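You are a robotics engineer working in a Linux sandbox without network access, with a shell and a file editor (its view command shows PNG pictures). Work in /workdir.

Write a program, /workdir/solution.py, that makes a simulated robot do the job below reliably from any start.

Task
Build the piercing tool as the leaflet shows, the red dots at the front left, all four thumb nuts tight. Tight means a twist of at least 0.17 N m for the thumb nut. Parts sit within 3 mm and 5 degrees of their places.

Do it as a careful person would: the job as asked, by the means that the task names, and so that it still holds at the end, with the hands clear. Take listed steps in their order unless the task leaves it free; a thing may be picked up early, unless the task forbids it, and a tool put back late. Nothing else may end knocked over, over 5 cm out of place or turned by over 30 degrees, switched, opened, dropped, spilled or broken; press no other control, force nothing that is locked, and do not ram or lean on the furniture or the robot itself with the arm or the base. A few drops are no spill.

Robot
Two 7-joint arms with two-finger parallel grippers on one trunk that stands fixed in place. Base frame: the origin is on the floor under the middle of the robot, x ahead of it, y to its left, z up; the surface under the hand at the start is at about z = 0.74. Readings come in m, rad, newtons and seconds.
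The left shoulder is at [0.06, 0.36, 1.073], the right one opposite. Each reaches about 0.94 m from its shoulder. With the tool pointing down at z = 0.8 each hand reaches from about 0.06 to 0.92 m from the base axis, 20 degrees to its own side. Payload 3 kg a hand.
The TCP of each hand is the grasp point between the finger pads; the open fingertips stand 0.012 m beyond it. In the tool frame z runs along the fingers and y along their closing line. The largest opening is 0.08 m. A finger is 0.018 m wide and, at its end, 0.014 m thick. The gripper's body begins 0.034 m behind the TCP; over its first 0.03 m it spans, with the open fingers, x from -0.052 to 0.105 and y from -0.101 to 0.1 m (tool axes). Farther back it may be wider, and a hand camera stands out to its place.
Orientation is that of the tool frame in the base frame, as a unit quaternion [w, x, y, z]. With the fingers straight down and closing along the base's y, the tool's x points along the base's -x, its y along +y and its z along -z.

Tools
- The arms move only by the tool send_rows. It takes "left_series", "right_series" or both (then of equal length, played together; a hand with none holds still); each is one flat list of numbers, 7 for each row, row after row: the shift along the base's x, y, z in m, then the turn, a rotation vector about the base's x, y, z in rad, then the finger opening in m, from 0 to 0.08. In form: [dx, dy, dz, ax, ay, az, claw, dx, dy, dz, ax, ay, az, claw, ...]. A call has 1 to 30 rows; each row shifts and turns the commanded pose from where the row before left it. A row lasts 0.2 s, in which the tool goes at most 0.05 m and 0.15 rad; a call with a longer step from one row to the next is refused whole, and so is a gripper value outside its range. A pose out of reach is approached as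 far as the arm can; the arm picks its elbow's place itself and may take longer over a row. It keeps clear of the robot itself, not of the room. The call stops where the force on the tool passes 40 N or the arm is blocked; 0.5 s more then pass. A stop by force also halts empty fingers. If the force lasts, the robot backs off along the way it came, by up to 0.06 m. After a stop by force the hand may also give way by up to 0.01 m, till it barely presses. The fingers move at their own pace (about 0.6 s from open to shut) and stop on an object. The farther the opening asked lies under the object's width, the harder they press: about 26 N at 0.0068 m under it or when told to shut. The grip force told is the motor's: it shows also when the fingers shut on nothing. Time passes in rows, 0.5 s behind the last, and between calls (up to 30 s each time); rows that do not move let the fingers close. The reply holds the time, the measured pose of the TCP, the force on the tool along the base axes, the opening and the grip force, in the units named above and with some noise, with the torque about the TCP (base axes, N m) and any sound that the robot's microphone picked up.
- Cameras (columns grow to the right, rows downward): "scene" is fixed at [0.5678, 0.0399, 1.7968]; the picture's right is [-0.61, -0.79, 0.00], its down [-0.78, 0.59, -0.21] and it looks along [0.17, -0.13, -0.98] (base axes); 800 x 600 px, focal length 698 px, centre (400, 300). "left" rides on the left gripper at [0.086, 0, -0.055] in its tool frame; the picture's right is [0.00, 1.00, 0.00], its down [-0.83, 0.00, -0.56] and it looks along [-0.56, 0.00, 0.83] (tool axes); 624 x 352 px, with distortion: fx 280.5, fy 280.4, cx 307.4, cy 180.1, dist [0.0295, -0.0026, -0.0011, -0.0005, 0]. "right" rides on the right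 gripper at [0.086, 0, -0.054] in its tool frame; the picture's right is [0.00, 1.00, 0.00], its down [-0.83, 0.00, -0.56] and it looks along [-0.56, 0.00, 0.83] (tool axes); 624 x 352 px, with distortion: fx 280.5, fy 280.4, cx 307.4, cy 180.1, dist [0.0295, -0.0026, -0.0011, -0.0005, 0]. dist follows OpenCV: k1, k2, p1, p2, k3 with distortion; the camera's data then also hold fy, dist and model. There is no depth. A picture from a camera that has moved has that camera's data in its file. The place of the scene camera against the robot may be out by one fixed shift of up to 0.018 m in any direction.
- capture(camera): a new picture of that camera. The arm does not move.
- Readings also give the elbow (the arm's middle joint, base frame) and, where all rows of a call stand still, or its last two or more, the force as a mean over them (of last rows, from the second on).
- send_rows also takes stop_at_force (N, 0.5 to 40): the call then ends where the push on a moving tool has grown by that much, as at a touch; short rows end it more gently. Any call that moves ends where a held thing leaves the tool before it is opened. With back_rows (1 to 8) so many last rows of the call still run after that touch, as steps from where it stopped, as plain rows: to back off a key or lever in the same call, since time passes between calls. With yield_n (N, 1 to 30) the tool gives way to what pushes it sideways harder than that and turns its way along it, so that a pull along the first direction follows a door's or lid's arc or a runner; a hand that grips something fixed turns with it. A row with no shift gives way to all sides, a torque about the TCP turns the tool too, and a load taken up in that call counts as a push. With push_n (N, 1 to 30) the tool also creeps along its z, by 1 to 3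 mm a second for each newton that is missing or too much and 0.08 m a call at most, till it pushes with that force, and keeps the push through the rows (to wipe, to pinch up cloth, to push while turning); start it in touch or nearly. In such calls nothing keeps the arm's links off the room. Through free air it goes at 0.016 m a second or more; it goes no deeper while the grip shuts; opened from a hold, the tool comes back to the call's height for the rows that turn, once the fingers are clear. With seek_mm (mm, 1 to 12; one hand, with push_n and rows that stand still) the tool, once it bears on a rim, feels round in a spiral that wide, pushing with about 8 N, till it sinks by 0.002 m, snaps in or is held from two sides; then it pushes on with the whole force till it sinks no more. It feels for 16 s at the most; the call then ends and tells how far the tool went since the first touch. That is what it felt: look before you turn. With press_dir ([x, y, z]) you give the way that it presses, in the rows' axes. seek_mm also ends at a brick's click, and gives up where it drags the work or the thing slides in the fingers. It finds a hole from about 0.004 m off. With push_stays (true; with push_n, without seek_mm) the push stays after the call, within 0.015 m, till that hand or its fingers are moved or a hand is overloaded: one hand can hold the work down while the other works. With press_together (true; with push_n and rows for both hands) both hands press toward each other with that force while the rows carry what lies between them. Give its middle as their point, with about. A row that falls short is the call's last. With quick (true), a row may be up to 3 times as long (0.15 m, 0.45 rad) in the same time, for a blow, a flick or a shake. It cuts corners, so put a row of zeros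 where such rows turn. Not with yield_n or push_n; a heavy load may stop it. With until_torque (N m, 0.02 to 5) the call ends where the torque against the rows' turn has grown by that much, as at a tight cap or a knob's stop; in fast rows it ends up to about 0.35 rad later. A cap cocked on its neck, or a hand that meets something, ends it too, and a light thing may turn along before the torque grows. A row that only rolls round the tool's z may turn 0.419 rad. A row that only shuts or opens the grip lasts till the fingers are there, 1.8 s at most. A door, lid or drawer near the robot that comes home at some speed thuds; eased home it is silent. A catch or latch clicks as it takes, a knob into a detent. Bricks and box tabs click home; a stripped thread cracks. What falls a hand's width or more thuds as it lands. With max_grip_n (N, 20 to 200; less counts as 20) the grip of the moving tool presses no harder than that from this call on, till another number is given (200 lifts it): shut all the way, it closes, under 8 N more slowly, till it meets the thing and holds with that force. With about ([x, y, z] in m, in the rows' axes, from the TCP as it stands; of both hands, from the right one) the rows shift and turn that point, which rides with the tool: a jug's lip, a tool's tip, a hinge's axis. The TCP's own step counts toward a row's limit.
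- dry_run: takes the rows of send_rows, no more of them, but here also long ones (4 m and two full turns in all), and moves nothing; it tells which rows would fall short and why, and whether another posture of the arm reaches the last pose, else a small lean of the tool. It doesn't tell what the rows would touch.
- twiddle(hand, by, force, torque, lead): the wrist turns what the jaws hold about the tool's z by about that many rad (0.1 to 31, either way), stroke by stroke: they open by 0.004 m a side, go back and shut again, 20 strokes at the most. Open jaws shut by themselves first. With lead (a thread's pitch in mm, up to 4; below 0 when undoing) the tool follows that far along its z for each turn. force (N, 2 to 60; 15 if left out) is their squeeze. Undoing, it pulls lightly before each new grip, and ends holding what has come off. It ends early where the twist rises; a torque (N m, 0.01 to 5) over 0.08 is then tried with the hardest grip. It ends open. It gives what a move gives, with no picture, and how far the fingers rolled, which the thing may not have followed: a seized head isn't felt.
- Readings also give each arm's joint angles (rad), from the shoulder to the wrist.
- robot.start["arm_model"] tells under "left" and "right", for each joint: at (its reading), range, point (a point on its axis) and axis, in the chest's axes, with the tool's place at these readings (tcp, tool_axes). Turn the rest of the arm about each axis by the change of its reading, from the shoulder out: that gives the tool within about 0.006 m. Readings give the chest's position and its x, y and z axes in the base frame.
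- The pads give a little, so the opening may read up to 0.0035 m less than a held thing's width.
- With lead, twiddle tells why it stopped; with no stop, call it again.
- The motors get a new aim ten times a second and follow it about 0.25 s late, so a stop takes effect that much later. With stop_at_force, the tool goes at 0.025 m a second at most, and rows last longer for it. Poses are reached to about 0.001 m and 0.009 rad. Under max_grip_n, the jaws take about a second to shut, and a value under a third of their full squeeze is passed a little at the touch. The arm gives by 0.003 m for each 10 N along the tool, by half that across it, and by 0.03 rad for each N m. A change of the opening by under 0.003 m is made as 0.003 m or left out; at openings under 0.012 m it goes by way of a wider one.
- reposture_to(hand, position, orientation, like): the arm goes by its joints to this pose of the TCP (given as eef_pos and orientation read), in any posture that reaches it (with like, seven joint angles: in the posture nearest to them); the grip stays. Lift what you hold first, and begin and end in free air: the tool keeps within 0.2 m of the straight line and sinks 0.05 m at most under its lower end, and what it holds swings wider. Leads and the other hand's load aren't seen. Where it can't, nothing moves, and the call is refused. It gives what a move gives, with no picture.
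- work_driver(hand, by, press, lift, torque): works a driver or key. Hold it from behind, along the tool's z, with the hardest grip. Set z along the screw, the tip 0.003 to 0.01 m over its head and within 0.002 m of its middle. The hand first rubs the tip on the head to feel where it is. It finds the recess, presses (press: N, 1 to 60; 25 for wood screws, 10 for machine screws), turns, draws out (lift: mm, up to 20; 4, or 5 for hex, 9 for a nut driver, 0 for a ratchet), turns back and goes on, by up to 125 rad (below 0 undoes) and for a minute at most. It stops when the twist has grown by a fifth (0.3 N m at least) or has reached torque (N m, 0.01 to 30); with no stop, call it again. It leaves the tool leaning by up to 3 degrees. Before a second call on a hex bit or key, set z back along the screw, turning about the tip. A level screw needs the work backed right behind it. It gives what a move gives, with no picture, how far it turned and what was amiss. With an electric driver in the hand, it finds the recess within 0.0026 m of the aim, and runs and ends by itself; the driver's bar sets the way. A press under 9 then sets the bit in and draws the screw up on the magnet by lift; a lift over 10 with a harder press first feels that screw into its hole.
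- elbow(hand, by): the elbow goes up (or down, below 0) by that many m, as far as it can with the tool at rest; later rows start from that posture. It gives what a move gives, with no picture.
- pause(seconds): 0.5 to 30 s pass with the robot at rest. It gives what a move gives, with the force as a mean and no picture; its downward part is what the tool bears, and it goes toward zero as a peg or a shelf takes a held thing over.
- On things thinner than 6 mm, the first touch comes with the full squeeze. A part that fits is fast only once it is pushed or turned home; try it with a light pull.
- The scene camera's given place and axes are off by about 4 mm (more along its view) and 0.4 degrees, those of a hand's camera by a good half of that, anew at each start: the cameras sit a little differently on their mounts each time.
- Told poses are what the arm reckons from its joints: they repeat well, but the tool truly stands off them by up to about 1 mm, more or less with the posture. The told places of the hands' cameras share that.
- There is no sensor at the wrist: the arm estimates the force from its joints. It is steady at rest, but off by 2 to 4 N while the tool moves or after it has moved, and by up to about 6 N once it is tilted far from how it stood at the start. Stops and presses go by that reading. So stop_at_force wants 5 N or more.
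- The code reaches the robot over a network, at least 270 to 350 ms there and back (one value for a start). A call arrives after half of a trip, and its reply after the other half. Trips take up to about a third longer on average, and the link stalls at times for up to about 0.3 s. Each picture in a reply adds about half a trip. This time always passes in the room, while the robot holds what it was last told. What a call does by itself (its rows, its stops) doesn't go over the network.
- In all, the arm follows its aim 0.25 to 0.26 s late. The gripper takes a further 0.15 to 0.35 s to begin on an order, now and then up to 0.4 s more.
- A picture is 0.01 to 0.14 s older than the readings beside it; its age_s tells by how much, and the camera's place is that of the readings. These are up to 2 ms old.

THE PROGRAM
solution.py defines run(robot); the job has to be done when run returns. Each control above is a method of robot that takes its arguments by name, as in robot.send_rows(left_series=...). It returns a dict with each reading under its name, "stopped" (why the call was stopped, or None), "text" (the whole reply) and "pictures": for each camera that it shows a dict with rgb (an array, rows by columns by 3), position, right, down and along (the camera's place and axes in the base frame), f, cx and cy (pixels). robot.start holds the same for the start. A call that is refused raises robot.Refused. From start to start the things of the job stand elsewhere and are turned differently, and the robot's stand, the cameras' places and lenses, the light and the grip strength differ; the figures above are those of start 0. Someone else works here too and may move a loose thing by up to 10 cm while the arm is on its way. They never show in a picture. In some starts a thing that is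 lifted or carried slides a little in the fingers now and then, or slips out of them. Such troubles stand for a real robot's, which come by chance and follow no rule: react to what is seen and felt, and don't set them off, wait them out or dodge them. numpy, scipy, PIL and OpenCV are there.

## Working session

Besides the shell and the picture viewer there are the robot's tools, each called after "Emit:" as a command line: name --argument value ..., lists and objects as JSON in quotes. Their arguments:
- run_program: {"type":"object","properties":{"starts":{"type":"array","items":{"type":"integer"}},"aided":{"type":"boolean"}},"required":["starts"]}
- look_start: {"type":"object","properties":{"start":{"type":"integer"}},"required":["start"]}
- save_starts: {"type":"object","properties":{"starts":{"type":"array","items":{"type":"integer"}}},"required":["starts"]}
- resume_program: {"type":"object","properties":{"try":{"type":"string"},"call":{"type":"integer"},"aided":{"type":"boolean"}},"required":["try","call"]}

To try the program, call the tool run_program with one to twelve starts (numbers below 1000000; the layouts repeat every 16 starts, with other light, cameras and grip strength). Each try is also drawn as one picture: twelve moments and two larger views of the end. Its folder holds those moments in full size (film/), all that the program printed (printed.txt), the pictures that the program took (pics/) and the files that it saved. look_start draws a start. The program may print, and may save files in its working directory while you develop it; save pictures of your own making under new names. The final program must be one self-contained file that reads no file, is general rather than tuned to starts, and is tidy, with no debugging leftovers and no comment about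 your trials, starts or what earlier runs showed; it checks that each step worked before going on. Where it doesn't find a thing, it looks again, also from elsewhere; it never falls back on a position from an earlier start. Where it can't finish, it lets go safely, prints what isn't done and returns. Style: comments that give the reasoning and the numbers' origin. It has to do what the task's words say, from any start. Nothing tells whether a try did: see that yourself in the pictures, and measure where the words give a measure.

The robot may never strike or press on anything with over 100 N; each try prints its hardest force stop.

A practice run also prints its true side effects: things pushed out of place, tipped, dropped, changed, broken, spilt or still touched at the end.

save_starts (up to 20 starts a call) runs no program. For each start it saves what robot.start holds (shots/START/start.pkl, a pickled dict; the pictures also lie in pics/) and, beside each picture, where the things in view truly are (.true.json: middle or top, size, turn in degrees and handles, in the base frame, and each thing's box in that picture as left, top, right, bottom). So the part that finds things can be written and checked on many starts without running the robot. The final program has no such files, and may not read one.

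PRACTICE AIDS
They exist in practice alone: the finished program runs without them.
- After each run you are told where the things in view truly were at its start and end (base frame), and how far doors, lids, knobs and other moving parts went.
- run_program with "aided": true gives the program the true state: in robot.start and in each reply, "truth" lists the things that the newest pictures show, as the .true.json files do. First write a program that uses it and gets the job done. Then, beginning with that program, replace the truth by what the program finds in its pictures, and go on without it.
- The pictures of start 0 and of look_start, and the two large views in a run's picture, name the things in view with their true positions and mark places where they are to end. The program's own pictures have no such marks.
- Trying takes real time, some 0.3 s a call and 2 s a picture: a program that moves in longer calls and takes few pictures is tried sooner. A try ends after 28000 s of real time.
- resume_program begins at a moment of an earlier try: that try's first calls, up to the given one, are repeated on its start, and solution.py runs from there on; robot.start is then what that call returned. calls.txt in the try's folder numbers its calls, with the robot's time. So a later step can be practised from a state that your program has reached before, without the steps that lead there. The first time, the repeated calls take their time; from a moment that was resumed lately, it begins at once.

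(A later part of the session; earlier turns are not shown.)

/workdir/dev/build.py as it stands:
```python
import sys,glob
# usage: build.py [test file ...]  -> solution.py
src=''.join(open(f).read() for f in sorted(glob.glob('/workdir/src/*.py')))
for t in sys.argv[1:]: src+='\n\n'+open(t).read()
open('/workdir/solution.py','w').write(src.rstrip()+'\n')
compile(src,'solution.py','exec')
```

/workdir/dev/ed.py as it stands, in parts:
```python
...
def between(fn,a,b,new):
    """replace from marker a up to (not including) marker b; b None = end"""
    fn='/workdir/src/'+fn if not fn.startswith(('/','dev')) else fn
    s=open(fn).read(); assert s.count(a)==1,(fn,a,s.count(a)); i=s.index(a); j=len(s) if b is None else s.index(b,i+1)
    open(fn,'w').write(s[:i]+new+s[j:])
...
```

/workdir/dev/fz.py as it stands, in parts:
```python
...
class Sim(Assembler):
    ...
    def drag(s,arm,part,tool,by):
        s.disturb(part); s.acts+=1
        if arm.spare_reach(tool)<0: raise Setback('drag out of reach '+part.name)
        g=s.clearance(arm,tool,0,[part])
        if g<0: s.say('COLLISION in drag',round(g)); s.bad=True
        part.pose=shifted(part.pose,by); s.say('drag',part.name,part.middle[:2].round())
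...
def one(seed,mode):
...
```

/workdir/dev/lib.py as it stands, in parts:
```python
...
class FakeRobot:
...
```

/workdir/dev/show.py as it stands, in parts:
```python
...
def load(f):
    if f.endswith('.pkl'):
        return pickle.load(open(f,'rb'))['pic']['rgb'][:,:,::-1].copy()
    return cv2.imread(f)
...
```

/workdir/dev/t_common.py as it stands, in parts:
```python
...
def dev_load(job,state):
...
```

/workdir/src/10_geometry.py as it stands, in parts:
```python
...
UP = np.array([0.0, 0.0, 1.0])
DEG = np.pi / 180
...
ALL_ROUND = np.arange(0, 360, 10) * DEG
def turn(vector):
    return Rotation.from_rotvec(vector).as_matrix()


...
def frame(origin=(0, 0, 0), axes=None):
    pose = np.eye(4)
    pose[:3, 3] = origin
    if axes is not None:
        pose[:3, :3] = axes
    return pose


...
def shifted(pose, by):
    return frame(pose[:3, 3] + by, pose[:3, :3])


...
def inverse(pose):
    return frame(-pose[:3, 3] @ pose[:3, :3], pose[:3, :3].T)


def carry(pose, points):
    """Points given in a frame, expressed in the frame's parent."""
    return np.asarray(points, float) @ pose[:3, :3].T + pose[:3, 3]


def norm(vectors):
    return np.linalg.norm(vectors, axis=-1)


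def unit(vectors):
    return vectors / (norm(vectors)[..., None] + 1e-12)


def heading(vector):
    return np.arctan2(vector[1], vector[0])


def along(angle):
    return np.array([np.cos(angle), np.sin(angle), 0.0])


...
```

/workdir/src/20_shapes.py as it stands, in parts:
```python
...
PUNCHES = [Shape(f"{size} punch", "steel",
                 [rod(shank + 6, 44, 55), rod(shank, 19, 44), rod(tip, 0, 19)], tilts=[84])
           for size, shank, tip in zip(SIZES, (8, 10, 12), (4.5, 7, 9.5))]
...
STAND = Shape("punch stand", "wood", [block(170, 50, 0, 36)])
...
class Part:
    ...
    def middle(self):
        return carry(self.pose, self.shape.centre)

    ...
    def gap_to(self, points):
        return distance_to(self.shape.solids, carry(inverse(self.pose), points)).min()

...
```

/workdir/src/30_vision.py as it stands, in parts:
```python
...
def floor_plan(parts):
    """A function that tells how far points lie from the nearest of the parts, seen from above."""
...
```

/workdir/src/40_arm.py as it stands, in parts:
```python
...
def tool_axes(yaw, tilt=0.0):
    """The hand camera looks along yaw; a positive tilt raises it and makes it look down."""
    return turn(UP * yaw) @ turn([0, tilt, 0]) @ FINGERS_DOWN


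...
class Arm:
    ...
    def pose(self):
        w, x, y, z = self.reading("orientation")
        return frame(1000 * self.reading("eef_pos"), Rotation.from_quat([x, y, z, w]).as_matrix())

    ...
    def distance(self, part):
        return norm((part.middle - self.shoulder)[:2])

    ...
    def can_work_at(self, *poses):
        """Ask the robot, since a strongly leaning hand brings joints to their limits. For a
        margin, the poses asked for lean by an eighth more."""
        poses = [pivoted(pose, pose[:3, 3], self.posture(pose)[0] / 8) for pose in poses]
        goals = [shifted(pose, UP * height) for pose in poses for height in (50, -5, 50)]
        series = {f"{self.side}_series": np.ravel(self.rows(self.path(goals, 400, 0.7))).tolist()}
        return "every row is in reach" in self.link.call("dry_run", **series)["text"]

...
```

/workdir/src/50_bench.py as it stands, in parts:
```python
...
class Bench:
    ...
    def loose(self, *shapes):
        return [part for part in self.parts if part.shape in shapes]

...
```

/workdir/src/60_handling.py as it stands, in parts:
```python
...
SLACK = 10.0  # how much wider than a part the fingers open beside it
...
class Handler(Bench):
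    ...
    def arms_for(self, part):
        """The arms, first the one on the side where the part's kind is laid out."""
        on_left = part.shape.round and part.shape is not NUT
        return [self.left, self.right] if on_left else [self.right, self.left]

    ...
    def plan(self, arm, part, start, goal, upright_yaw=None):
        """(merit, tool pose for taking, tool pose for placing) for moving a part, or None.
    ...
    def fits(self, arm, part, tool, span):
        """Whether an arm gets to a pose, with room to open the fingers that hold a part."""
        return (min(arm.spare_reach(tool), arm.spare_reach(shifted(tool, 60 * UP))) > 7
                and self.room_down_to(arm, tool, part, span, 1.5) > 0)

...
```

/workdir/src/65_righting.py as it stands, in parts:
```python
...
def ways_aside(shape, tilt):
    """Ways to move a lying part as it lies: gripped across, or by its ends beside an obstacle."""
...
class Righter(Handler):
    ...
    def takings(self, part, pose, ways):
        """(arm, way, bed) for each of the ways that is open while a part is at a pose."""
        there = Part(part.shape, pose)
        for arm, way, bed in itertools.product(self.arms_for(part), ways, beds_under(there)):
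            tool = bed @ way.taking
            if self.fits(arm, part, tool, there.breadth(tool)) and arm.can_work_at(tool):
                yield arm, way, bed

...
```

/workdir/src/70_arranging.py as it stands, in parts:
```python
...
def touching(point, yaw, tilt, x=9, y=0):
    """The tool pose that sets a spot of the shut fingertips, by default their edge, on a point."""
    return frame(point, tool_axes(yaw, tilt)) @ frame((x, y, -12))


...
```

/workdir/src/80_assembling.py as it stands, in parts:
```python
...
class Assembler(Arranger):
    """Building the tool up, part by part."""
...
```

```bash
cd /workdir && cat src/80_assembling.py; cat dev/fz.py
```

```text
# ---------------------------------------------------------------- assembling

class Seat(NamedTuple):
    """Where a part belongs, in the bolster's frame."""
    shape: Shape
    x: float
    z: float
    entry: float  # the height of its underside when it first meets its stud, pillar or hole
    rest: float = 0  # how far above its seat it stays until it is pressed or screwed home

    @property
    def name(self):
        side = "" if abs(self.x) < STUDS[1] else "left " if self.x < 0 else "right "
        level = "" if self.shape is not NUT else "lower " if self.z < 100 else "upper "
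        return level + side + self.shape.name


# The leaflet's order. Each height is the sum of the parts below; the studs end at 70 and 128 and
# the pillars at 112. A button's fit is tight for the last 7 mm; a thread is 7.5 mm long.
SEATS = [
    Seat(DIE_PLATE, 0, 25, entry=70),
    *[Seat(button, x, 25, entry=39, rest=7) for button, x in zip(BUTTONS, STATIONS)],
    *[Seat(SPACER, x, 39, entry=70) for x in STUDS],
    Seat(STRIPPER, 0, 51, entry=70),
    *[Seat(NUT, x, 61, entry=70, rest=7.5) for x in STUDS],
    *[Seat(SPRING, x, 25, entry=112) for x in PILLARS],
    Seat(HOLDER, 0, 86, entry=112),
    *[Seat(punch, x, 56, entry=100) for punch, x in zip(PUNCHES, STATIONS)],
    Seat(BACKING, 0, 100, entry=128),
    *[Seat(NUT, x, 119, entry=128, rest=7.5) for x in STUDS],
]
# The hand's told place is up to 1 mm off, so the tool may seem that far off the table.
NEARBY = np.array([5, 5, 0.7, 0.004, 0.004, 0.05])
SEATED = np.array([0.7, 0.7, 3, 0.02, 0.02, 0.01])
# Fingers on a lower nut clear the pillar while they close 33 degrees or more off the tool's axis.
STROKE = 110 * DEG
PITCH = 1.25  # M8
TIGHT = 0.18  # N m; the task asks for 0.17
ATTEMPTS = 15  # for each step; a fallen part may take several before it stands again
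# A picture that shows next to nothing can upset the arithmetic, which is a setback like any other.
TROUBLES = (Setback, ArithmeticError, LookupError, ValueError, cv2.error)


@functools.cache
def built_up(count):
    """The bolster's shape with so many parts built in."""
    return built_up(count - 1).joined(*SEATS[count - 1][:3]) if count else BOLSTER


class Assembler(Arranger):
    """Building the tool up, part by part."""

    def place_of(self, seat):
        return self.bolster.pose @ flat(seat.x, 0, seat.z)

    def stroke_start(self, arm):
        """The yaw at which the hand begins a stroke on a nut."""
        return heading(self.bolster.pose[:3, 0]) + (arm is self.right) * np.pi + STROKE / 2

    def seating_plan(self, arm, part, start, seat):
        yaw = self.stroke_start(arm) if seat.shape is NUT else None
        return self.plan(arm, part, start, shifted(self.place_of(seat), UP * seat.rest), yaw)

    def choose(self, seat):
        """An arm, a part for a seat, and the tool poses for taking it and for seating it."""
        for _ in range(10):
            parts = sorted(self.needed(seat.shape), key=lambda part: part.tilt)
            arms = self.arms_for(parts[0])
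            if (seat.shape in BUTTONS and parts[0] in self.strays and np.sin(parts[0].tilt) < 0.1
                    and not self.check_ends(parts[0])):
                self.free(parts[0])
                continue
            for arm in arms:
                options = [(plan, part) for part in parts if not part.tumbled
                           and (plan := self.seating_plan(arm, part, part.pose, seat))]
                if options:
                    # What stands nearest to the tool goes first, before that grows taller.
                    (_, taking, seating), part = max(options, key=lambda option: (
                        option[0][0] / 2 - min(self.bolster.gap_to(option[1].skin), 50)))
                    return arm, part, taking, seating
            # No one grip serves at both ends, so the part is put down on the way.
            self.free(parts[0], suits=lambda spot: any(
                self.seating_plan(arm, parts[0], spot, seat) for arm in arms))
        raise Setback(f"no hand can bring the {seat.name} to its seat")

    def sight_tool(self, view):
        """The tool's pose as one view has it, or None if too little of it shows there."""
        seen = Part(self.bolster.shape, self.bolster.pose)
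        others = [part for part in self.parts if part is not self.bolster]
        fit([seen], [view], others, NEARBY, reaches=(5, 3, 2, 1.5))
        if support(seen, [view], others)[0] < 0.45:
            return None
        self.bolster.pose = flat(*seen.pose[:2, 3], TABLE, heading(seen.pose[:3, 0]))
        return seen.pose

    def aim_load(self, arm, seat, tool):
        """Hold the load over its seat and look at both; returns the tool pose that seats it."""
        for aside in (55, 75) if seat.shape is HOLDER else (0, 55):  # it hides all under it
            hover = self.bolster.pose @ flat(seat.x, -aside, seat.entry + 9)
            self.travel(arm, self.tool_for(arm, hover, tool))
            view = arm.look()
            if self.measure_grip(arm, view) > 3.5 and aside:
                raise Setback(f"the {seat.name} has slid too far to be carried over the tool")
            if (pose := self.sight_tool(view)) is not None:
                return self.tool_for(arm, pose @ flat(seat.x, 0, seat.z), tool)
        raise Setback("the tool is not where it was")

    @staticmethod
    def probe(arm, over, offsets, depth, force):
        """Push the load straight down at offsets along and across the pads. Returns the first
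        shift at which it sinks by the depth, or None."""
        for shift in np.dot(offsets, [np.cross(over[:3, 1], UP), over[:3, 1]]):
            arm.rise(over[2, 3] - arm.aim[2, 3])
            arm.settle(shifted(over, shift), within=0.6)
            arm.move(shifted(over, shift - (depth + 6) * UP), step=2, stop_at_force=force)
            if over[2, 3] - arm.pose[2, 3] > depth:
                return shift
        return None

    def draw_upright(self, arm, over):
        """A punch that leant in its stand leans between the pads too, by too little to be seen.
        Its tip, which has 1.5 mm of play or more, feels for the hole, whose wall then rights it."""
        shift = self.probe(arm, over, [(3, 0), (-3, 0), (6, 0), (-6, 0)], depth=9, force=6)
        if shift is not None:
            inside = shifted(over, -15 * UP)
            arm.move(shifted(inside, -3 * unit(shift)), step=1, stop_at_force=10)
            arm.move(inside, step=1)

    def start_button(self, arm, over):
        """Rubbing a button over the rim could swivel it in the fingers, so it is only pushed.
        Its chamfer finds the hole from 1.1 mm off, and once it is 2.5 mm deep it stays there."""
        offsets = 1.3 * np.array([(0, 0), (1, 0), (-1, 0), (0, 1), (0, -1), (2, 0), (-2, 0)])
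        if self.probe(arm, over, offsets, depth=5.5, force=12) is None:
            return False
        arm.rise(-5, step=1, stop_at_force=10)
        return True

    def lower(self, arm, seat, tool):
        """Lower the load until it rests; True if that is as deep as it should be."""
        def height():
            return arm.pose[2, 3] - tool[2, 3] - seat.rest

        over = shifted(tool, UP * (seat.entry - seat.z + 3))
        arm.move(shifted(over, UP * 4), step=12)
        if seat.shape in BUTTONS:
            return self.start_button(arm, over)
        arm.settle(over, within=0.6)
        # A thread catches higher or lower, by its turn. A punch can only stick 5 mm up or more.
        slack = 3.3 if seat.shape in (NUT, *PUNCHES) else 2
        for _ in range(2):
            arm.move(shifted(tool, UP * (seat.rest - 3)), step=2, stop_at_force=6)
            if height() < 1.2:
                break
            if seat.shape in PUNCHES and arm.pose[2, 3] > over[2, 3] - 12:
                self.draw_upright(arm, over)
                continue
            arm.seek()
            tool = shifted(tool, (arm.pose - tool)[:3, 3] * (1, 1, 0))
            if height() < slack:
                break
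        return height() < slack

    def shows_on(self, seat, highest, views):
        """Whether a part shows on its seat or up to so high above it, to the task's 3 mm."""
        others = [Part(built_up(SEATS.index(seat)), self.bolster.pose)]
        for height in np.unique([0, highest / 2, highest]):
            place = shifted(self.place_of(seat), UP * height)
            trial = Part(seat.shape, place)
            fit([trial], views, others, SEATED)
            edges, paint = support(trial, views, others)
            # An empty seat bears out up to 0.4 of the part's edges, but not its colour as well.
            if edges > 0.3 and edges + paint / 2 > 0.6 and abs(trial.pose - place)[:3, 3].max() < 3:
                return True
        return False

    def confirm(self, arm, seat, height):
        """Look for a part on its seat from where the hand is, and if need be from other sides."""
        top = carry(self.place_of(seat), UP * (height + seat.shape.height))
        across = grip_axes_over(top, heading(self.bolster.pose[:3, 1]), 0)
        views = itertools.chain([arm.look()], self.close_views(arm, top, across, 15, (50, -50)))
        return any(self.shows_on(seat, height, [view]) for view in views)

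    def deliver(self, seat):
        """Bring a part onto its seat, let go and see that it sits there; returns the part."""
        self.clear([self.bolster], [part for part in self.movable()
                                    if self.bolster.gap_to(part.skin) < 2])  # fallen onto it
        if seat.shape is HOLDER:
            self.clear([self.bolster], self.loose(NUT))  # it would bar the hand's way to these
        arm, part, taking, tool = self.choose(seat)
        self.take(arm, part, taking)
        for _ in range(3):
            tool = self.aim_load(arm, seat, tool)
            if self.lower(arm, seat, tool) and arm.loaded:
                break
            arm.move(shifted(tool, UP * (seat.entry - seat.z + 7)), step=3, stop_at_force=15)
        else:
            raise Setback(f"the {seat.name} does not go onto its seat")
        if seat.shape is NUT:
            arm.rise(-1)  # a push of 2 N starts the thread
            arm.ratchet(STROKE, NUT.width + 7)
        part.pose = shifted(self.place_of(seat), UP * seat.rest)
        self.release(arm)
        if not self.confirm(arm, seat, seat.rest):
            self.note_lost(part)
            raise Setback(f"the {seat.name} does not show on its seat")
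        return part

    def seated_already(self, seat):
        """The part that has got onto a seat in spite of a setback, or None."""
        def shows_elsewhere(part):
            return (part in self.parts and norm(part.pose[:3, 3] - place) > 12
                    and support(part, self.overview, self.parts)[0])

        place = self.place_of(seat)[:3, 3]
        if not (self.shows_on(seat, seat.rest, self.overview)
                and self.confirm(self.nearest_arm(place), seat, seat.rest)):
            return None
        return min((part for part in self.parts + self.missing if part.shape is seat.shape),
                   key=shows_elsewhere)

    def install(self, seat):
        count = SEATS.index(seat)
        if self.bolster.shape is built_up(count):
            part = self.seated_already(seat) or self.deliver(seat)
            (self.parts if part in self.parts else self.missing).remove(part)
            self.bolster.shape = built_up(count + 1)
        if seat.shape in BUTTONS:
            self.press_home(seat)
        if seat.shape is NUT:
            self.tighten(seat)

    def note_empty(self, seat):
        """Take back that a seat has got its part, so that the part is searched for."""
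        self.bolster.shape = built_up(SEATS.index(seat))
        self.parts.append(Part(seat.shape, self.place_of(seat)))
        self.note_lost(self.parts[-1])

    def nearest_arm(self, point):
        return min((self.left, self.right), key=lambda arm: norm(arm.aim[:3, 3] - point))

    def press_home(self, seat):
        """Press a button in with the shut fingertips; the grip alone slides at under 20 N."""
        top = carry(self.place_of(seat), UP * seat.shape.height)
        arm = self.nearest_arm(top)
        # Palm and camera come below the pillars' tops; at 30 degrees both pass beside them.
        tool = grip_axes_over(top, self.stroke_start(arm) - STROKE / 2 + 30 * DEG, 0)
        for _ in range(2):
            self.travel(arm, shifted(tool, UP * 15), opening=0)
            arm.settle(shifted(tool, UP * 9), within=0.6)
            # The arm bends outward as it presses, which would jam the button: it gives way by
            # 0.4 mm for each newton that pushes it aside.
            for _ in range(22):
                stopped = arm.move(shifted(arm.aim, 0.4 * arm.force * (1, 1, 0) - 2 * UP))
                height = arm.pose[2, 3] - tool[2, 3]
                if stopped or arm.force[2] > 30 or (height < 0.8 and arm.force[2] > 22):
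                    break
            pressed = stopped or arm.force[2] > 15
            arm.move(frame(arm.pose[:3, 3], tool[:3, :3]), shifted(tool, UP * 20), step=5)
            if pressed and abs(height) < 1.3:
                return
        if height < -4:
            self.note_empty(seat)
        if not pressed or abs(height) > 2.3:
            raise Setback(f"the {seat.name} stands {height:.1f} mm off its seat")

    def tighten(self, seat):
        """Run a nut down in strokes. Its last ones slip, which gives all the twist that the
        fingers have (some 0.2 N m), and the wrist then has to feel the twist asked for."""
        point = carry(self.place_of(seat), UP * 8.3)  # the palm stays 3 mm above the pillars
        arm = self.nearest_arm(point)
        tool = grip_axes_over(point, self.stroke_start(arm), 0)
        self.travel(arm, shifted(tool, UP * 25), opening=NUT.width + SLACK)
        if arm.move(shifted(tool, UP * 6), step=4, stop_at_force=10):
            raise Setback(f"the fingers met something on the way to the {seat.name}")
        sink = 2 * PITCH * STROKE / (2 * np.pi)  # in a pair of strokes
        for height in np.arange(seat.rest - 2 * sink, -8 * sink, -sink):
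            arm.move(shifted(tool, UP * max(height, 0.5)))
            if arm.ratchet(STROKE, NUT.width + 7):
                raise Setback(f"the hand was stopped at the {seat.name}")
            if height < -sink and arm.feels_twist(TIGHT):
                arm.move(shifted(tool, UP * 0.5))
                arm.ratchet(STROKE, NUT.width + 7)
                arm.rise(25)
                if self.confirm(arm, seat, 0):
                    return
                if not self.confirm(arm, seat, seat.rest):
                    self.note_empty(seat)
                raise Setback(f"the {seat.name} does not show down on its seat")
        raise Setback(f"the {seat.name} does not get tight")

    def recover(self):
        for arm in (self.left, self.right):
            self.let_go(arm)
        for arm in (self.left, self.right):
            self.park(arm)

    def attempt(self, step, *arguments):
        """Do a step; after a setback, let go, look the table over anew and try again."""
        self.misgrips.clear()
        self.stuck.clear()
        for again in range(ATTEMPTS):
            try:
                if again:
                    self.recover()
                if again or not self.parts:
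                    self.survey()
                return step(*arguments)
            except TROUBLES as trouble:
                print(f"setback: {trouble}")
        raise Setback(f"{ATTEMPTS} attempts have failed")

    def withdraw(self):
        """End with empty hands, well clear of the work."""
        for _ in range(3):
            try:
                return self.recover()
            except TROUBLES as trouble:
                print(f"while drawing back: {trouble}")


def run(robot):
    job, to_do = Assembler(robot), list(SEATS)
    try:
        job.attempt(job.bring_bolster)
        job.attempt(job.bring_stand)
        while to_do:
            job.attempt(job.install, to_do[0])
            print(f"in place: {to_do.pop(0).name}")
    except Setback as setback:
        print(f"giving up: {setback}")
    finally:
        print("not done: " + ", ".join(seat.name for seat in to_do) if to_do else "all is built")
        job.withdraw()
# kinematic fuzz of the planner: fz.py seed0 count mode
exec(open('/workdir/dev/lib.py').read())
Arm.can_work_at=lambda *a: True
for n in 'move rise set_fingers settle relax'.split(): setattr(Arm,n,lambda *a,**k: None)
LAY={}
for d in sorted(glob.glob('/workdir/runs/059*')+glob.glob('/workdir/runs/060*')):
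    LAY[int(d.split('start')[1])%16]=open(sorted(glob.glob(d+'/state_0*.pkl'))[0],'rb').read()
class Sim(Assembler):
    def say(s,*a): s.log.append(' '.join(str(x) for x in a))
    def travel(s,*a,**k): pass
    park=check=inspect=travel
    def recover(s):
        s.left.load=s.right.load=None
    def survey(s): s.note_found(list(s.missing))
    def check_ends(s,b): s.strays.discard(b); return True
    def okay(s,part,pose,gap):
        t=Part(part.shape,pose); o=[p for p in s.parts if p is not part]
        return floor_plan(o)(t.skin).min()>gap and t.skin[:,0].min()>550 and t.skin[:,0].max()<985 and norm(t.middle[:2])<960 and AREA_LOW[1]+10<t.skin[:,1].min()
    def disturb(s,part):
        s.n+=1; r=s.rng
        if s.n==s.at:
            for _ in range(200):
                if s.mode=='move':
                    pose=pivoted(part.pose,part.middle,UP*r.uniform(-.4,.4)); pose=shifted(pose,r.uniform(40,100)*along(r.uniform(0,7))); gap=5
                else:
                    c=part.middle+(s.bolster.middle-part.middle)*r.uniform(0,1)+r.normal(0,25,3)
                    tilt=r.choice(part.shape.tilts[(part.shape in PUNCHES):])
                    pose=flat(*c[:2],0,r.uniform(0,7) if part.shape.round else heading(part.pose[:3,0])+r.normal(0,.4))@part.shape.resting(tilt); gap=0.5
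                if s.okay(part,pose,gap):
                    part.pose=pose; s.say('MOVED',part.name,part.middle[:2].round(),round(part.tilt/DEG)); raise Setback('moved')
    def take(s,arm,part,tool):
        s.disturb(part); arm.load=part; arm.grip=inverse(tool)@part.pose; s.acts+=1
    def grasp(s,*a): s.say('stand')
    def put_down(s,arm,place,tool):
        p=arm.load; p.pose=place; p.settle(p.tilt,Part(p.shape,place).bed[2,3]); arm.load=None; s.say('put',p.name,p.middle[:2].round(),round(p.tilt/DEG))
    def drag(s,arm,part,tool,by):
        s.disturb(part); s.acts+=1
        if arm.spare_reach(tool)<0: raise Setback('drag out of reach '+part.name)
        g=s.clearance(arm,tool,0,[part])
        if g<0: s.say('COLLISION in drag',round(g)); s.bad=True
        part.pose=shifted(part.pose,by); s.say('drag',part.name,part.middle[:2].round())
    def pull_pillar(s,pillar,by):
        s.pillar_hold(pillar_feet(s.bolster.pose)[pillar]+72*UP,by); s.bolster.pose=trail(s.bolster.pose,pillar,by)[-1]
    def seated_already(s,seat): return None
    def press_home(s,seat): pass
    tighten=press_home
    def aim_load(s,arm,seat,tool): return tool
    def lower(s,arm,seat,tool): return True
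    def release(s,arm): arm.load=None
    def confirm(s,*a): return True
Arm.loaded=True; Arm.ratchet=lambda *a: None; ATTEMPTS=4
import builtins
def one(seed,mode):
    s=Sim(FakeRobot()); dev_load(s,LAY[seed%16]); s.first_places=[Part(p.shape,p.pose) for p in s.parts]; s.log=[]; s.rng=np.random.default_rng(seed); s.n=s.acts=0; s.mode=mode; s.bad=False
    s.at=s.rng.integers(1,5) if mode=='move' and s.rng.random()<.6 else s.rng.integers(1,23)
    globals()['print']=lambda *a: s.say(*a) if 'moved' not in a[0] else None; t=time.time(); ok=True
    try:
        s.attempt(s.bring_bolster); s.attempt(s.bring_stand)
        for seat in SEATS: s.attempt(s.install,seat)
    except Setback: ok=False
    odd=not ok or s.bad or s.acts>34 or any('setback' in l for l in s.log)
    if odd or len(sys.argv)>4: builtins.print(seed,'ok' if ok else 'FAIL',s.acts,round(time.time()-t),'|'.join([l for l in s.log if len(sys.argv)>4 or l[0] in 'MC' or 'setback' in l][:40]),flush=True)
    return s
if __name__=='__main__':
    for seed in range(int(sys.argv[1]),int(sys.argv[1])+int(sys.argv[2])): one(seed,sys.argv[3])
    builtins.print('end')
```

```bash
cd /workdir && pkill -f fz.py; cat dev/lib.py | head -40; cat > /tmp/q1.py <<'EOF'
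import sys
sys.argv=['x']
src=open('/workdir/dev/fz.py').read().replace("if __name__=='__main__':","if False:")
exec(src)
import pickle
out={}
for seed in (1017,1022,1041,1062,1072,1092,1104,1133):
    s=one(seed,'drop')
    p=[p for p in s.parts if p.shape in PUNCHES and p.tumbled][0]
    b=s.bolster
    loc=inverse(b.pose)@p.pose
    st=s.loose(STAND)[0]
    builtins.print(seed,p.name,'bolster',b.middle[:2].round(),round(heading(b.pose[:3,0])/DEG),'loc',carry(inverse(b.pose),p.middle).round(),'dir',round(heading(p.pose[:3,2])/DEG),'gap',round(b.gap_to(p.skin)),'stand',st.middle[:2].round(),round(st.gap_to(p.skin)),'dist',round(s.left.distance(p)),round(s.right.distance(p)),'h',b.shape.height)
    out[seed]=dev_dump(s) if 'dev_dump' in globals() else None
pickle.dump(out,open('/tmp/q1.pkl','wb'))
EOF
cat dev/t_common.py | head -70
```

```text
import glob,pickle,time,sys,os
exec(''.join(open(f).read() for f in sorted(glob.glob('/workdir/src/*.py'))))
exec(open('/workdir/dev/t_common.py').read().replace('\ndev_install()\n','\n'))
def draw(v,parts,others=None,sc=2,reach=2,crop=None):
    im=cv2.resize((v.image*255).astype(np.uint8)[...,::-1],None,fx=sc,fy=sc,interpolation=cv2.INTER_CUBIC)
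    box=[]
    for p in parts:
        pts,tr,n,off,ok=v.match(p,others or parts,reach); ok=ok>GRAIN
        if not len(pts): continue
        uv=v.project(pts); box.append(uv)
        for q,o,k in zip(uv,off,ok):
            cv2.circle(im,tuple(np.round((q+0.5)*sc-0.5).astype(int)),1 if sc>2 else 0,(0,255,0) if k and abs(o)<0.7 else (255,0,255),-1)
    if crop and box:
        b=np.vstack(box); a=np.clip((b.min(0)-crop)*sc,0,None).astype(int); e=((b.max(0)+crop)*sc).astype(int); im=im[a[1]:e[1],a[0]:e[0]]
    return np.ascontiguousarray(im[::-1,::-1])
def sheet(ims,fn='/workdir/v/a.png',W=1900):
    rows=[];cur=[];w=0
    for im in ims:
        im=im[:,:W]
        if w+im.shape[1]>W and cur: rows.append(cur);cur=[];w=0
        cur.append(im);w+=im.shape[1]
    rows.append(cur); out=[]; W=max(sum(i.shape[1] for i in r) for r in rows)
    for r in rows:
        H=max(i.shape[0] for i in r); o=np.zeros((H,W,3),np.uint8); x=0
        for i in r: o[:i.shape[0],x:x+i.shape[1]]=i; x+=i.shape[1]
        out.append(o)
    cv2.imwrite(fn,np.vstack(out))
class FakeRobot:
    class Refused(Exception): pass
    def __init__(s): s.start=pickle.load(open('/workdir/shots/0/start.pkl','rb'))
def load_look(f,M=None):
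    d=pickle.load(open(f,'rb')); job=Assembler(FakeRobot()); dev_load(job,d['state']); arm=getattr(job,d['side'])
    v=View(d['pic'],M[d['side']] if M else arm.mount,d['tool'],d['width']); v.d=d; v.n=d['n']; v.job=job; v.arm=arm; v.parts=job.parts
    q=Rotation.from_matrix(d['tool'][:3,:3]).as_quat()
    arm.link.readings={**arm.link.readings,d['side']+'_eef_pos':d['tool'][:3,3]/1000,d['side']+'_orientation':[q[3],*q[:3]],d['side']+'_gripper_width':d['width']/1000}
    arm.aim=arm.pose
    if arm.load: arm.load.pose=d['tool']@arm.grip
    return v
def load_looks(run,lo=0,hi=10**9,M=None):
    return [load_look(f,M) for f in sorted(glob.glob(f'/workdir/runs/{run}/look_*.pkl')) if lo<=int(f[-8:-4])<=hi]
import pickle, time
np.set_printoptions(precision=2,suppress=True,linewidth=200)
DEV=dict(n=0,job=None,t=time.time(),STATE=None)
SH={s.name:s for s in [BOLSTER,DIE_PLATE,STRIPPER,HOLDER,BACKING,*BUTTONS,*PUNCHES,SPACER,NUT,SPRING,STAND]}
def dev_built(job):
    n=len(job.bolster.shape.solids)-len(BOLSTER.solids); k=0
    while n>0: n-=len(SEATS[k].shape.solids); k+=1
    return k
def dev_shape(k): return built_up(k)
def dev_state(job):
    ix=job.parts.index
    return pickle.dumps(dict(parts=[(p.name,p.pose) for p in job.parts],missing=[(p.name,p.pose) for p in job.missing],built=dev_built(job),site=job.site,drawn=job.stand_drawn,
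        strays=[i for i,p in enumerate(job.parts+job.missing) if p in job.strays],first=[(p.name,p.pose) for p in job.first_places],
        arms=[(a.mount.error,ix(a.load) if a.load else None,a.grip,a.opening,a.origin) for a in (job.left,job.right)]))
def dev_load(job,state):
    d=pickle.loads(state)
    job.parts,job.missing=([Part(SH[n],T) for n,T in d[k]] for k in ('parts','missing'))
    job.bolster=[p for p in job.parts+job.missing if p.shape is BOLSTER][0]; job.bolster.shape=dev_shape(d['built'])
    job.site,job.stand_drawn=d['site'],d['drawn']
    job.strays={(job.parts+job.missing)[i] for i in d.get('strays',[])}; job.first_places=[Part(SH[n],T) for n,T in d.get('first',[])]
    if job.site is not None: job.reserved=[Part(BOLSTER,job.site)]
    for a,(m,l,g,o,*lv) in zip((job.left,job.right),d['arms']):
        a.origin=lv[0] if lv and np.shape(lv[0])==(4,4) else np.eye(4); a.start_joints=[0.152,0.031,0.108,2.224,-0.005,0.887,0.262] if a is job.left else [0.248,-0.145,0.094,2.197,0.016,1.091,0.333]; a.mount.error=m; a.load=None if l is None else job.parts[l]; a.grip=g; a.opening=o
    return d['built']
def dev_install():
    f=open('trace.txt','w')
    def log(*a): print(*a,file=f,flush=True)
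    DEV['log']=log
    init=Assembler.__init__
    def init2(self,robot): init(self,robot); DEV['job']=self
    Assembler.__init__=init2
    call=Link.call
    def call2(self,control,**a):
        if DEV['n']>DEV.get('max',2200): raise SystemExit('call limit')
        r=call(self,control,**a); DEV['n']+=1; DEV['last']=r; R=self.readings
        side='left' if ('left_series' in a or a.get('hand')=='left' or a.get('camera')=='left') else 'right'
        opts={k:v for k,v in a.items() if not k.endswith('series') and k not in('camera','hand')}
        rows=np.reshape(a.get(side+'_series',np.zeros(7)),(-1,7))
        extra={k:v for k,v in r.items() if k not in ('text','pictures','taken','time_s','truth') and not k.startswith(('stop','left_','right_','chest','left joints','right joints'))}
        log(DEV['n'],R['time_s'],control,side[0],len(rows),rows[:,:3].sum(0)*1000,round(rows[-1,6]*1000,1),opts or '','->',np.array(R[side+'_eef_pos'])*1000,'F',R[side+'_wrist_force'],'w',round(R[side+'_gripper_width']*1000,1),R[side+'_grip_force'],'J',np.round(R[side+'_joint angles'],1),(r.get('stopped') or '')[:110],extra or '')
        s=r.get('stopped') or ''
        if s and not any(k in s for k in('as much as was asked','it sank','torque asked','held thing left')): print('STOP',DEV['n'],s[:110])
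        return r
    Link.call=call2
    look=Arm.look
    def look2(self):
        v=look(self); r=DEV['last']; v.n=DEV['n']
        pickle.dump(dict(n=DEV['n'],side=self.side,pic=r['pictures'][self.side],truth=r.get('truth'),tool=self.pose,width=self.width,state=dev_state(DEV['job'])),open('look_%04d.pkl'%DEV['n'],'wb'))
        return v
    Arm.look=look2
    def wrap(name):
        fn=getattr(Assembler,name)
        def w(self,*a,**k):
            log('#',name,[getattr(x,'name',None) or getattr(x,'side','') for x in a],'real',round(time.time()-DEV['t']))
            if name in('install','bring_bolster','bring_stand','tighten','press_home'): open('state_%04d.pkl'%DEV['n'],'wb').write(dev_state(self))
            g=a[0].grip if name=='measure_grip' else None
            r=fn(self,*a,**k)
            if name=='measure_grip': log('#   grip change',a[0].grip[:3,3]-g[:3,3],turn_vector(a[0].grip[:3,:3]@g[:3,:3].T)/DEG)
            if name=='shows_on': log('#   seen',r)
            if name=='choose': log('#   chose',r[0].side,r[1].middle,'tilt',round(norm(r[0].posture(r[2])[0])/DEG))
            return r
        setattr(Assembler,name,w)
    for n in 'survey take put_down measure_grip sight_tool shows_on choose install press_home tighten let_go bring_bolster bring_stand bring_plate pull_pillar free set_up rake drag check_ends'.split(): wrap(n)
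    sup=support
    def sup2(part,views,others=()):
        r=sup(part,views,others)
        if len(views)==1: log('#   support',part.name,np.round(r,2),part.pose[:3,3])
        return r
    globals()['support']=sup2
    import builtins,traceback,sys
```

```bash
cd /workdir && sed -i 's/dev_dump(s) if .*$/dev_state(s)/' /tmp/q1.py && OMP_NUM_THREADS=1 python3 /tmp/q1.py | cut -c1-200 | grep -v FAIL
```

```text
1017 small punch bolster [708. -40.] -95 loc [-51.  83.   5.] dir 121 gap 19 stand [861. 138.] 76 dist 817 820 h 128.0
1022 medium punch bolster [713. -20.] -92 loc [-40.  64.   6.] dir -85 gap 15 stand [836.  46.] 13 dist 796 812 h 128.0
1041 medium punch bolster [714. -20.] -92 loc [-47.  93.   6.] dir -159 gap 23 stand [860. 131.] 31 dist 822 841 h 128.0
1062 small punch bolster [707. -40.] -94 loc [-128.  127.    5.] dir 14 gap 59 stand [874. 170.] 4 dist 831 896 h 128.0
1072 small punch bolster [707. -40.] -94 loc [-116.   62.    5.] dir -110 gap 6 stand [880. 171.] 31 dist 773 837 h 128.0
1092 medium punch bolster [686. -40.] -93 loc [12. 86.  6.] dir 39 gap 22 stand [820.  39.] 6 dist 825 773 h 128.0
1104 large punch bolster [707. -40.] -94 loc [-110.   84.    8.] dir -70 gap 33 stand [880. 171.] 29 dist 797 852 h 128.0
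1133 large punch bolster [717. -20.] -94 loc [-127.   73.    8.] dir -163 gap 6 stand [875. 114.] 18 dist 784 871 h 128.0
```

```bash
cd /workdir && grep -h "punch" runs/0[4-6]*/printed.txt | grep -v "in place\|holder\|not done" | sed 's/small\|medium\|large//' | cut -c1-90 | sort | uniq -c | sort -rn | head -12; ls -d runs/0[4-6]* | wc -l; cat > /tmp/q2.py <<'EOF'
exec(open('/workdir/dev/lib.py').read())
D=pickle.load(open('/tmp/q1.pkl','rb'))
for seed,st in D.items():
    s=Assembler(FakeRobot()); dev_load(s,st)
    p=[p for p in s.parts if p.shape in PUNCHES and p.tumbled][0]
    res={}
    for arm,yaw,tilt,roll,op,zz in itertools.product((s.left,s.right),range(0,360,10),(0,6,12,20,28,35,50),(0,-16,16),(0,),(50,22)):
        pt=p.crown if zz==50 else carry(p.pose,(0,0,zz))+UP*p.shape.solids[1,3]
        for y in (0,-9,9):
            tool=frame(pt,tool_axes(yaw*DEG,tilt*DEG)@turn((roll*DEG,0,0)))@frame((9 if tilt else 6,y,-12))
            if s.fits(arm,p,tool,-SLACK): res.setdefault((zz,abs(roll)),set()).add((arm.side[0],yaw,tilt))
    print(seed,{k:(len(v),sorted(v)[:4]) for k,v in res.items()},flush=True)
EOF
OMP_NUM_THREADS=1 python3 /tmp/q2.py
```

```text
      8 setback: the punch stand is out of reach
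      5 setback: the  punch does not show where it should be
      1 setback: the  punch does not go onto its seat
      1 not to be seen: thumb nut,  punch
      1 678 setback: the punch stand is out of reach
      1 623 setback: the punch stand is out of reach
      1 566 setback: the punch stand is out of reach
      1 512 setback: the punch stand is out of reach
      1 454 setback: the punch stand is out of reach
      1 398 setback: the punch stand is out of reach
      1 346 setback: the punch stand is out of reach
      1 292 setback: the punch stand is out of reach
100
1017 {(22, 0): (4, [('l', 160, 12), ('l', 170, 12), ('r', 180, 12), ('r', 190, 12)]), (22, 16): (12, [('l', 170, 12), ('l', 180, 6), ('l', 190, 6), ('l', 200, 0)])}
1022 {}
1041 {(22, 0): (4, [('l', 160, 20), ('l', 190, 20), ('r', 190, 20), ('r', 200, 20)]), (22, 16): (8, [('l', 190, 6), ('l', 190, 12), ('l', 200, 0), ('l', 200, 6)])}
1062 {(22, 16): (2, [('l', 70, 0), ('l', 170, 20)])}
1072 {(22, 16): (16, [('l', 0, 0), ('l', 0, 6), ('l', 0, 12), ('l', 60, 35)]), (22, 0): (14, [('l', 70, 20), ('l', 70, 28), ('l', 70, 35), ('l', 80, 28)])}
1092 {(22, 16): (15, [('l', 190, 6), ('r', 160, 0), ('r', 170, 0), ('r', 170, 6)]), (22, 0): (12, [('r', 150, 0), ('r', 150, 6), ('r', 160, 0), ('r', 160, 6)])}
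1104 {(22, 16): (26, [('l', 0, 0), ('l', 0, 6), ('l', 50, 28), ('l', 60, 20)]), (50, 16): (21, [('l', 50, 28), ('l', 160, 12), ('l', 170, 12), ('l', 170, 20)]), (22, 0): (23, [('l', 70, 20), ('l', 70, 28), ('l', 80, 35), ('l', 150, 6)]), (50, 0): (12, [('l', 150, 12), ('l', 160, 12), ('l', 170, 12), ('l', 180, 12)])}
1133 {(22, 16): (44, [('l', 0, 0), ('l', 0, 6), ('l', 10, 0), ('l', 50, 28)]), (22, 0): (34, [('l', 70, 6), ('l', 70, 12), ('l', 70, 20), ('l', 70, 28)]), (50, 0): (1, [('l', 80, 50)]), (50, 16): (3, [('l', 170, 0), ('l', 180, 0), ('l', 180, 6)])}
```

```bash
cd /workdir && export OMP_NUM_THREADS=1; (python3 dev/fz.py 1042 1 drop v | cut -c1-900) & (python3 dev/fz.py 1080 1 drop v | cut -c1-900); wait; cat dev/ed.py
```

```text
1080 FAIL 64 28 put medium die button [780. 170.] 0|put small die button [610.  50.] 0|put thumb nut [600. -60.] 0|put large die button [780. 230.] 0|stand|drag die plate [ 818. -211.]|put die plate [ 810. -230.] 0|MOVED thumb nut [645. -80.] 50|drag thumb nut [622. -61.]|drag thumb nut [617. -31.]|drag thumb nut [622. -61.]|drag thumb nut [617. -31.]|drag thumb nut [622. -61.]|drag thumb nut [617. -31.]|drag thumb nut [622. -61.]|drag thumb nut [617. -31.]|drag thumb nut [622. -61.]|drag thumb nut [617. -31.]|drag thumb nut [622. -61.]|setback: no hand can bring the upper right thumb nut to its seat|drag thumb nut [617. -31.]|drag thumb nut [622. -61.]|drag thumb nut [617. -31.]|drag thumb nut [622. -61.]|drag thumb nut [617. -31.]|drag thumb nut [622. -61.]|drag thumb nut [617. -31.]|drag thumb nut [622. -61.]|drag thumb nut [617. -31.]|drag thumb nut [622. -61.]|setback: no hand can b
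end
1042 FAIL 66 28 put medium die button [630.  60.] 0|put large die button [730. 200.] 0|put small die button [770. 170.] 0|put thumb nut [620. -90.] 0|put spacer [610. 110.] 0|put spacer [610. 170.] 0|put stripper plate [ 780. -230.] 0|drag die plate [ 831. -328.]|MOVED thumb nut [644.  19.] 50|put punch holder [ 760. -510.] 0|drag thumb nut [639. -11.]|drag thumb nut [644.  19.]|drag thumb nut [639. -11.]|drag thumb nut [644.  19.]|drag thumb nut [639. -11.]|drag thumb nut [644.  19.]|drag thumb nut [639. -11.]|drag thumb nut [644.  19.]|drag thumb nut [639. -11.]|drag thumb nut [644.  19.]|setback: no hand can bring the upper right thumb nut to its seat|drag thumb nut [639. -11.]|drag thumb nut [644.  19.]|drag thumb nut [639. -11.]|drag thumb nut [644.  19.]|drag thumb nut [639. -11.]|drag thumb nut [644.  19.]|drag thumb nut [639. -11.]|drag thumb nut [644.  19.]|drag thumb nut [639. 
end
def sub(fn,a,b):
    fn='/workdir/src/'+fn if not fn.startswith(('/','dev')) else fn
    s=open(fn).read(); assert s.count(a)==1,(fn,a[:60],s.count(a)); open(fn,'w').write(s.replace(a,b))
def between(fn,a,b,new):
    """replace from marker a up to (not including) marker b; b None = end"""
    fn='/workdir/src/'+fn if not fn.startswith(('/','dev')) else fn
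    s=open(fn).read(); assert s.count(a)==1,(fn,a,s.count(a)); i=s.index(a); j=len(s) if b is None else s.index(b,i+1)
    open(fn,'w').write(s[:i]+new+s[j:])
S,V,A,B,H,R,G,M='20_shapes.py 30_vision.py 40_arm.py 50_bench.py 60_handling.py 65_righting.py 70_arranging.py 80_assembling.py'.split()
```

```bash
cd /workdir && cp -r src src_bak5 && cat > /tmp/e.py <<'EOF'
exec(open('/workdir/dev/ed.py').read())
between(G,'    def open_ways(self, part):','    def drag(self, arm, part, tool, by):','''    def can_take(self, part, pose):
        if part.shape.round and part.tumbled:
            return any(self.takings(part, pose, ways_aside(part.shape, part.tilt)))
        return any(self.plan(arm, part, pose, pose) for arm in self.arms_for(part))

    def open_ways(self, part):
        """Two lists of ways along which a part can be drawn, each as six shifts: the best ones
        after which it can be taken, and the best of all."""
        others, skin = [other for other in self.parts if other is not part], part.skin
        flanks, to_others = skin[skin[:, 2] > skin[:, 2].min() + 2], floor_plan(others)
        options = []
        for angle in ALL_ROUND[::2]:
            for length in (30, 60, 100, 150, 200):
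                way = np.linspace(0, length * along(angle), 6)
                end = part.middle + way[-1]
                if end[0] < min(575, part.middle[0]) or any(
                        other.gap_to(flanks + step) < -1 for other in others for step in way[1:]):
                    break
                # Towards free space, but not towards the table's edge or out of reach.
                cost = (length / 4 - min(to_others(end), part.shape.width / 2 + 25)
                        + 3 * max(0, 590 - end[0]) + norm(end - self.bolster.middle) / 20)
                options.append((cost, way))
        ways = [way for _, way in sorted(options, key=first)]
        freeing = (way for way in ways if self.can_take(part, shifted(part.pose, way[-1])))
        return list(itertools.islice(freeing, 12)), ways[:12]

    def rake(self, part):
        """Draw a part out of a corner that is too tight for gripping it; False if no hand can."""
        def spots(way):
            """Pressed near its rear rim, a standing part does not tip. A lying punch can also
            be pressed on its shank."""
            inner = part.shape.width / 2 - 3
            if part.shape.round and np.sin(part.tilt) < 0.1:
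                return [part.crown - share * inner * unit(way[-1]) for share in (1, 0.5)]
            return [part.crown] + [part.middle + inner * UP] * (part.shape in PUNCHES)

        @functools.cache
        def touches(tilt, x, yaws, *spot):
            poses = ((arm, touching(spot, yaw * DEG, tilt * DEG, x, y))
                     for y, arm, yaw in itertools.product((0, -9, 9), self.arms_for(part), yaws))
            return [(arm, tool) for arm, tool in poses if self.fits(arm, part, tool, -SLACK)]

        leans = (0, 0), (0, 6), (10, 9), (20, 9), (35, 9), (50, 9)
        rounds = [range(start, 360, 30) for start in (0, 10, 20)]
        for ways in self.open_ways(part):
            for lean, yaws, way in itertools.product(leans, rounds, ways):
                for arm, tool in (one for at in spots(way) for one in touches(*lean, yaws, *at)):
                    if (all(self.fits(arm, part, shifted(tool, step), -SLACK) for step in way[::-1])
                            and arm.can_work_at(tool, shifted(tool, way[-1]))):
                        self.drag(arm, part, tool, way[-1])
                        return True
        return False

''')
EOF
python3 /tmp/e.py; export OMP_NUM_THREADS=1; (for s in 1017 1022 1041 1042 1061 1062; do python3 dev/fz.py $s 1 drop v | grep -v ^end| sed 's/\(^[0-9]* [a-zA-Z]* [0-9]* [0-9]*\).*MOVED/\1 MOVED/' | cut -c1-330; done) & (for s in 1072 1080 1092 1104 1118 1133; do python3 dev/fz.py $s 1 drop v | grep -v ^end| sed 's/\(^[0-9]* [a-zA-Z]* [0-9]* [0-9]*\).*MOVED/\1 MOVED/'| cut -c1-330; done); wait
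```

```text
1072 ok 26 14 MOVED small punch [777.  71.] 84|drag small punch [783. 100.]|put small punch [770. 180.] 84|put small punch [880. 171.] 0
1017 ok 31 19 MOVED small punch [795.   3.] 84|drag small punch [800.  33.]|drag small punch [810.  92.]|put small punch [740. 200.] 84|put small punch [861. 138.] 0
1080 ok 26 14 MOVED thumb nut [645. -80.] 50|drag thumb nut [ 615. -132.]|put thumb nut [ 600. -130.] 0
1022 FAIL 19 21 MOVED medium punch [779.  17.] 84|setback: no hand can get at the medium punch|setback: no hand can get at the medium punch|setback: no hand can get at the medium punch
1092 ok 29 15 MOVED medium punch [771. -57.] 84|drag medium punch [ 782. -116.]|put medium punch [ 800. -170.] 84|put medium punch [825. -11.] 0
1104 ok 26 13 MOVED large punch [799.  63.] 84|drag large punch [794.  93.]|put large punch [770. 180.] 84|put large punch [904. 215.] 0
1041 FAIL 19 19 MOVED medium punch [809.  23.] 84|setback: no hand can get at the medium punch|setback: no hand can get at the medium punch|setback: no hand can get at the medium punch
1042 ok 29 15 MOVED thumb nut [644.  19.] 50|put punch holder [ 760. -510.] 0|drag thumb nut [616.   9.]|put thumb nut [620.  10.] 0
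1118 FAIL 20 21 MOVED large punch [776.  74.] 84|setback: no hand can get at the large punch|setback: no hand can get at the large punch|setback: no hand can get at the large punch
1133 ok 28 14 MOVED large punch [800. 101.] 84|drag large punch [823. 120.]|put large punch [790. 170.] 84|put large punch [890. 162.] 0
1061 FAIL 21 21 MOVED small punch [798.   2.] 84|setback: no hand can get at the small punch|setback: no hand can get at the small punch|setback: no hand can get at the small punch
1062 FAIL 18 14 MOVED small punch [841.  79.] 84|setback: no hand can get at the small punch|setback: no hand can get at the small punch|setback: no hand can get at the small punch
```

```bash
cd /workdir && cat dev/t_stress.py; cat dev/ev.sh; awk 'length>100' src/*.py; python3 dev/build.py dev/t_common.py dev/t_stress.py; export OMP_NUM_THREADS=1 OPENBLAS_NUM_THREADS=1; nohup nice -n 19 python3 dev/fz.py 1000 200 drop > /tmp/fz_drop.txt 2>&1 &
```

```text
ATTEMPTS=5; DEV['max']=1900
def stress():
    S=dict(t=None,n=0,rng=None,last=None)
    take=Assembler.take
    def take2(self,arm,part,tool):
        if S['rng'] is None: S['rng']=np.random.default_rng(int(abs(part.middle.sum())*1000)+SEED)
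        S['t']=None; take(self,arm,part,tool); r=S['rng']
        if S['n']<6 and S['last'] is not part and r.random()<(PR if part.shape.round else PP):
            S['t']=arm.link.readings['time_s']+r.uniform(0.3,4.3); S['last']=part
    Assembler.take=take2
    send=Arm.send
    def send2(self,rows,**o):
        if S['t'] and self.load and not o:
            k=max(0,int((S['t']-self.link.readings['time_s']-0.6)/0.2))
            if k<len(rows):
                S['t']=None; S['n']+=1; self.opening=self.width+8
                rows=[[*r[:6],r[6] if i<k else self.opening/1000] for i,r in enumerate(rows[:k+3])]
                send(self,rows); self.aim=self.pose; DEV['log']('# DROP',self.load.name); print('DROP',self.load.name,DEV['n'],end=' ')
                raise Setback('dev')
        elif o: S['t']=None
        return send(self,rows,**o)
    Arm.send=send2
    Assembler.tighten=lambda self,seat: None
    import builtins
    def pr(*a,**k):
        if not str(a[0]).startswith(('in place','setback: dev')) or 'upper right' in a[0]: builtins.print(*a,**k)
    globals()['print']=pr
SEED=1; PR=0.12; PP=0.0
stress()
#!/bin/bash
# events of a run
awk '/^[0-9]/{n=$1} /^# (free|rake|drag|set_up|SETBACK|install|move_fallen|check_ends|DROP|put_down|take|  upturned)/{print n,$0}' /workdir/runs/$1/trace.txt | sed "s/ real [0-9]*//; s/[][',#]//g" | awk -v lo=${2:-0} -v hi=${3:-99999} '$1>=lo && $1<=hi' | cut -c1-130
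```

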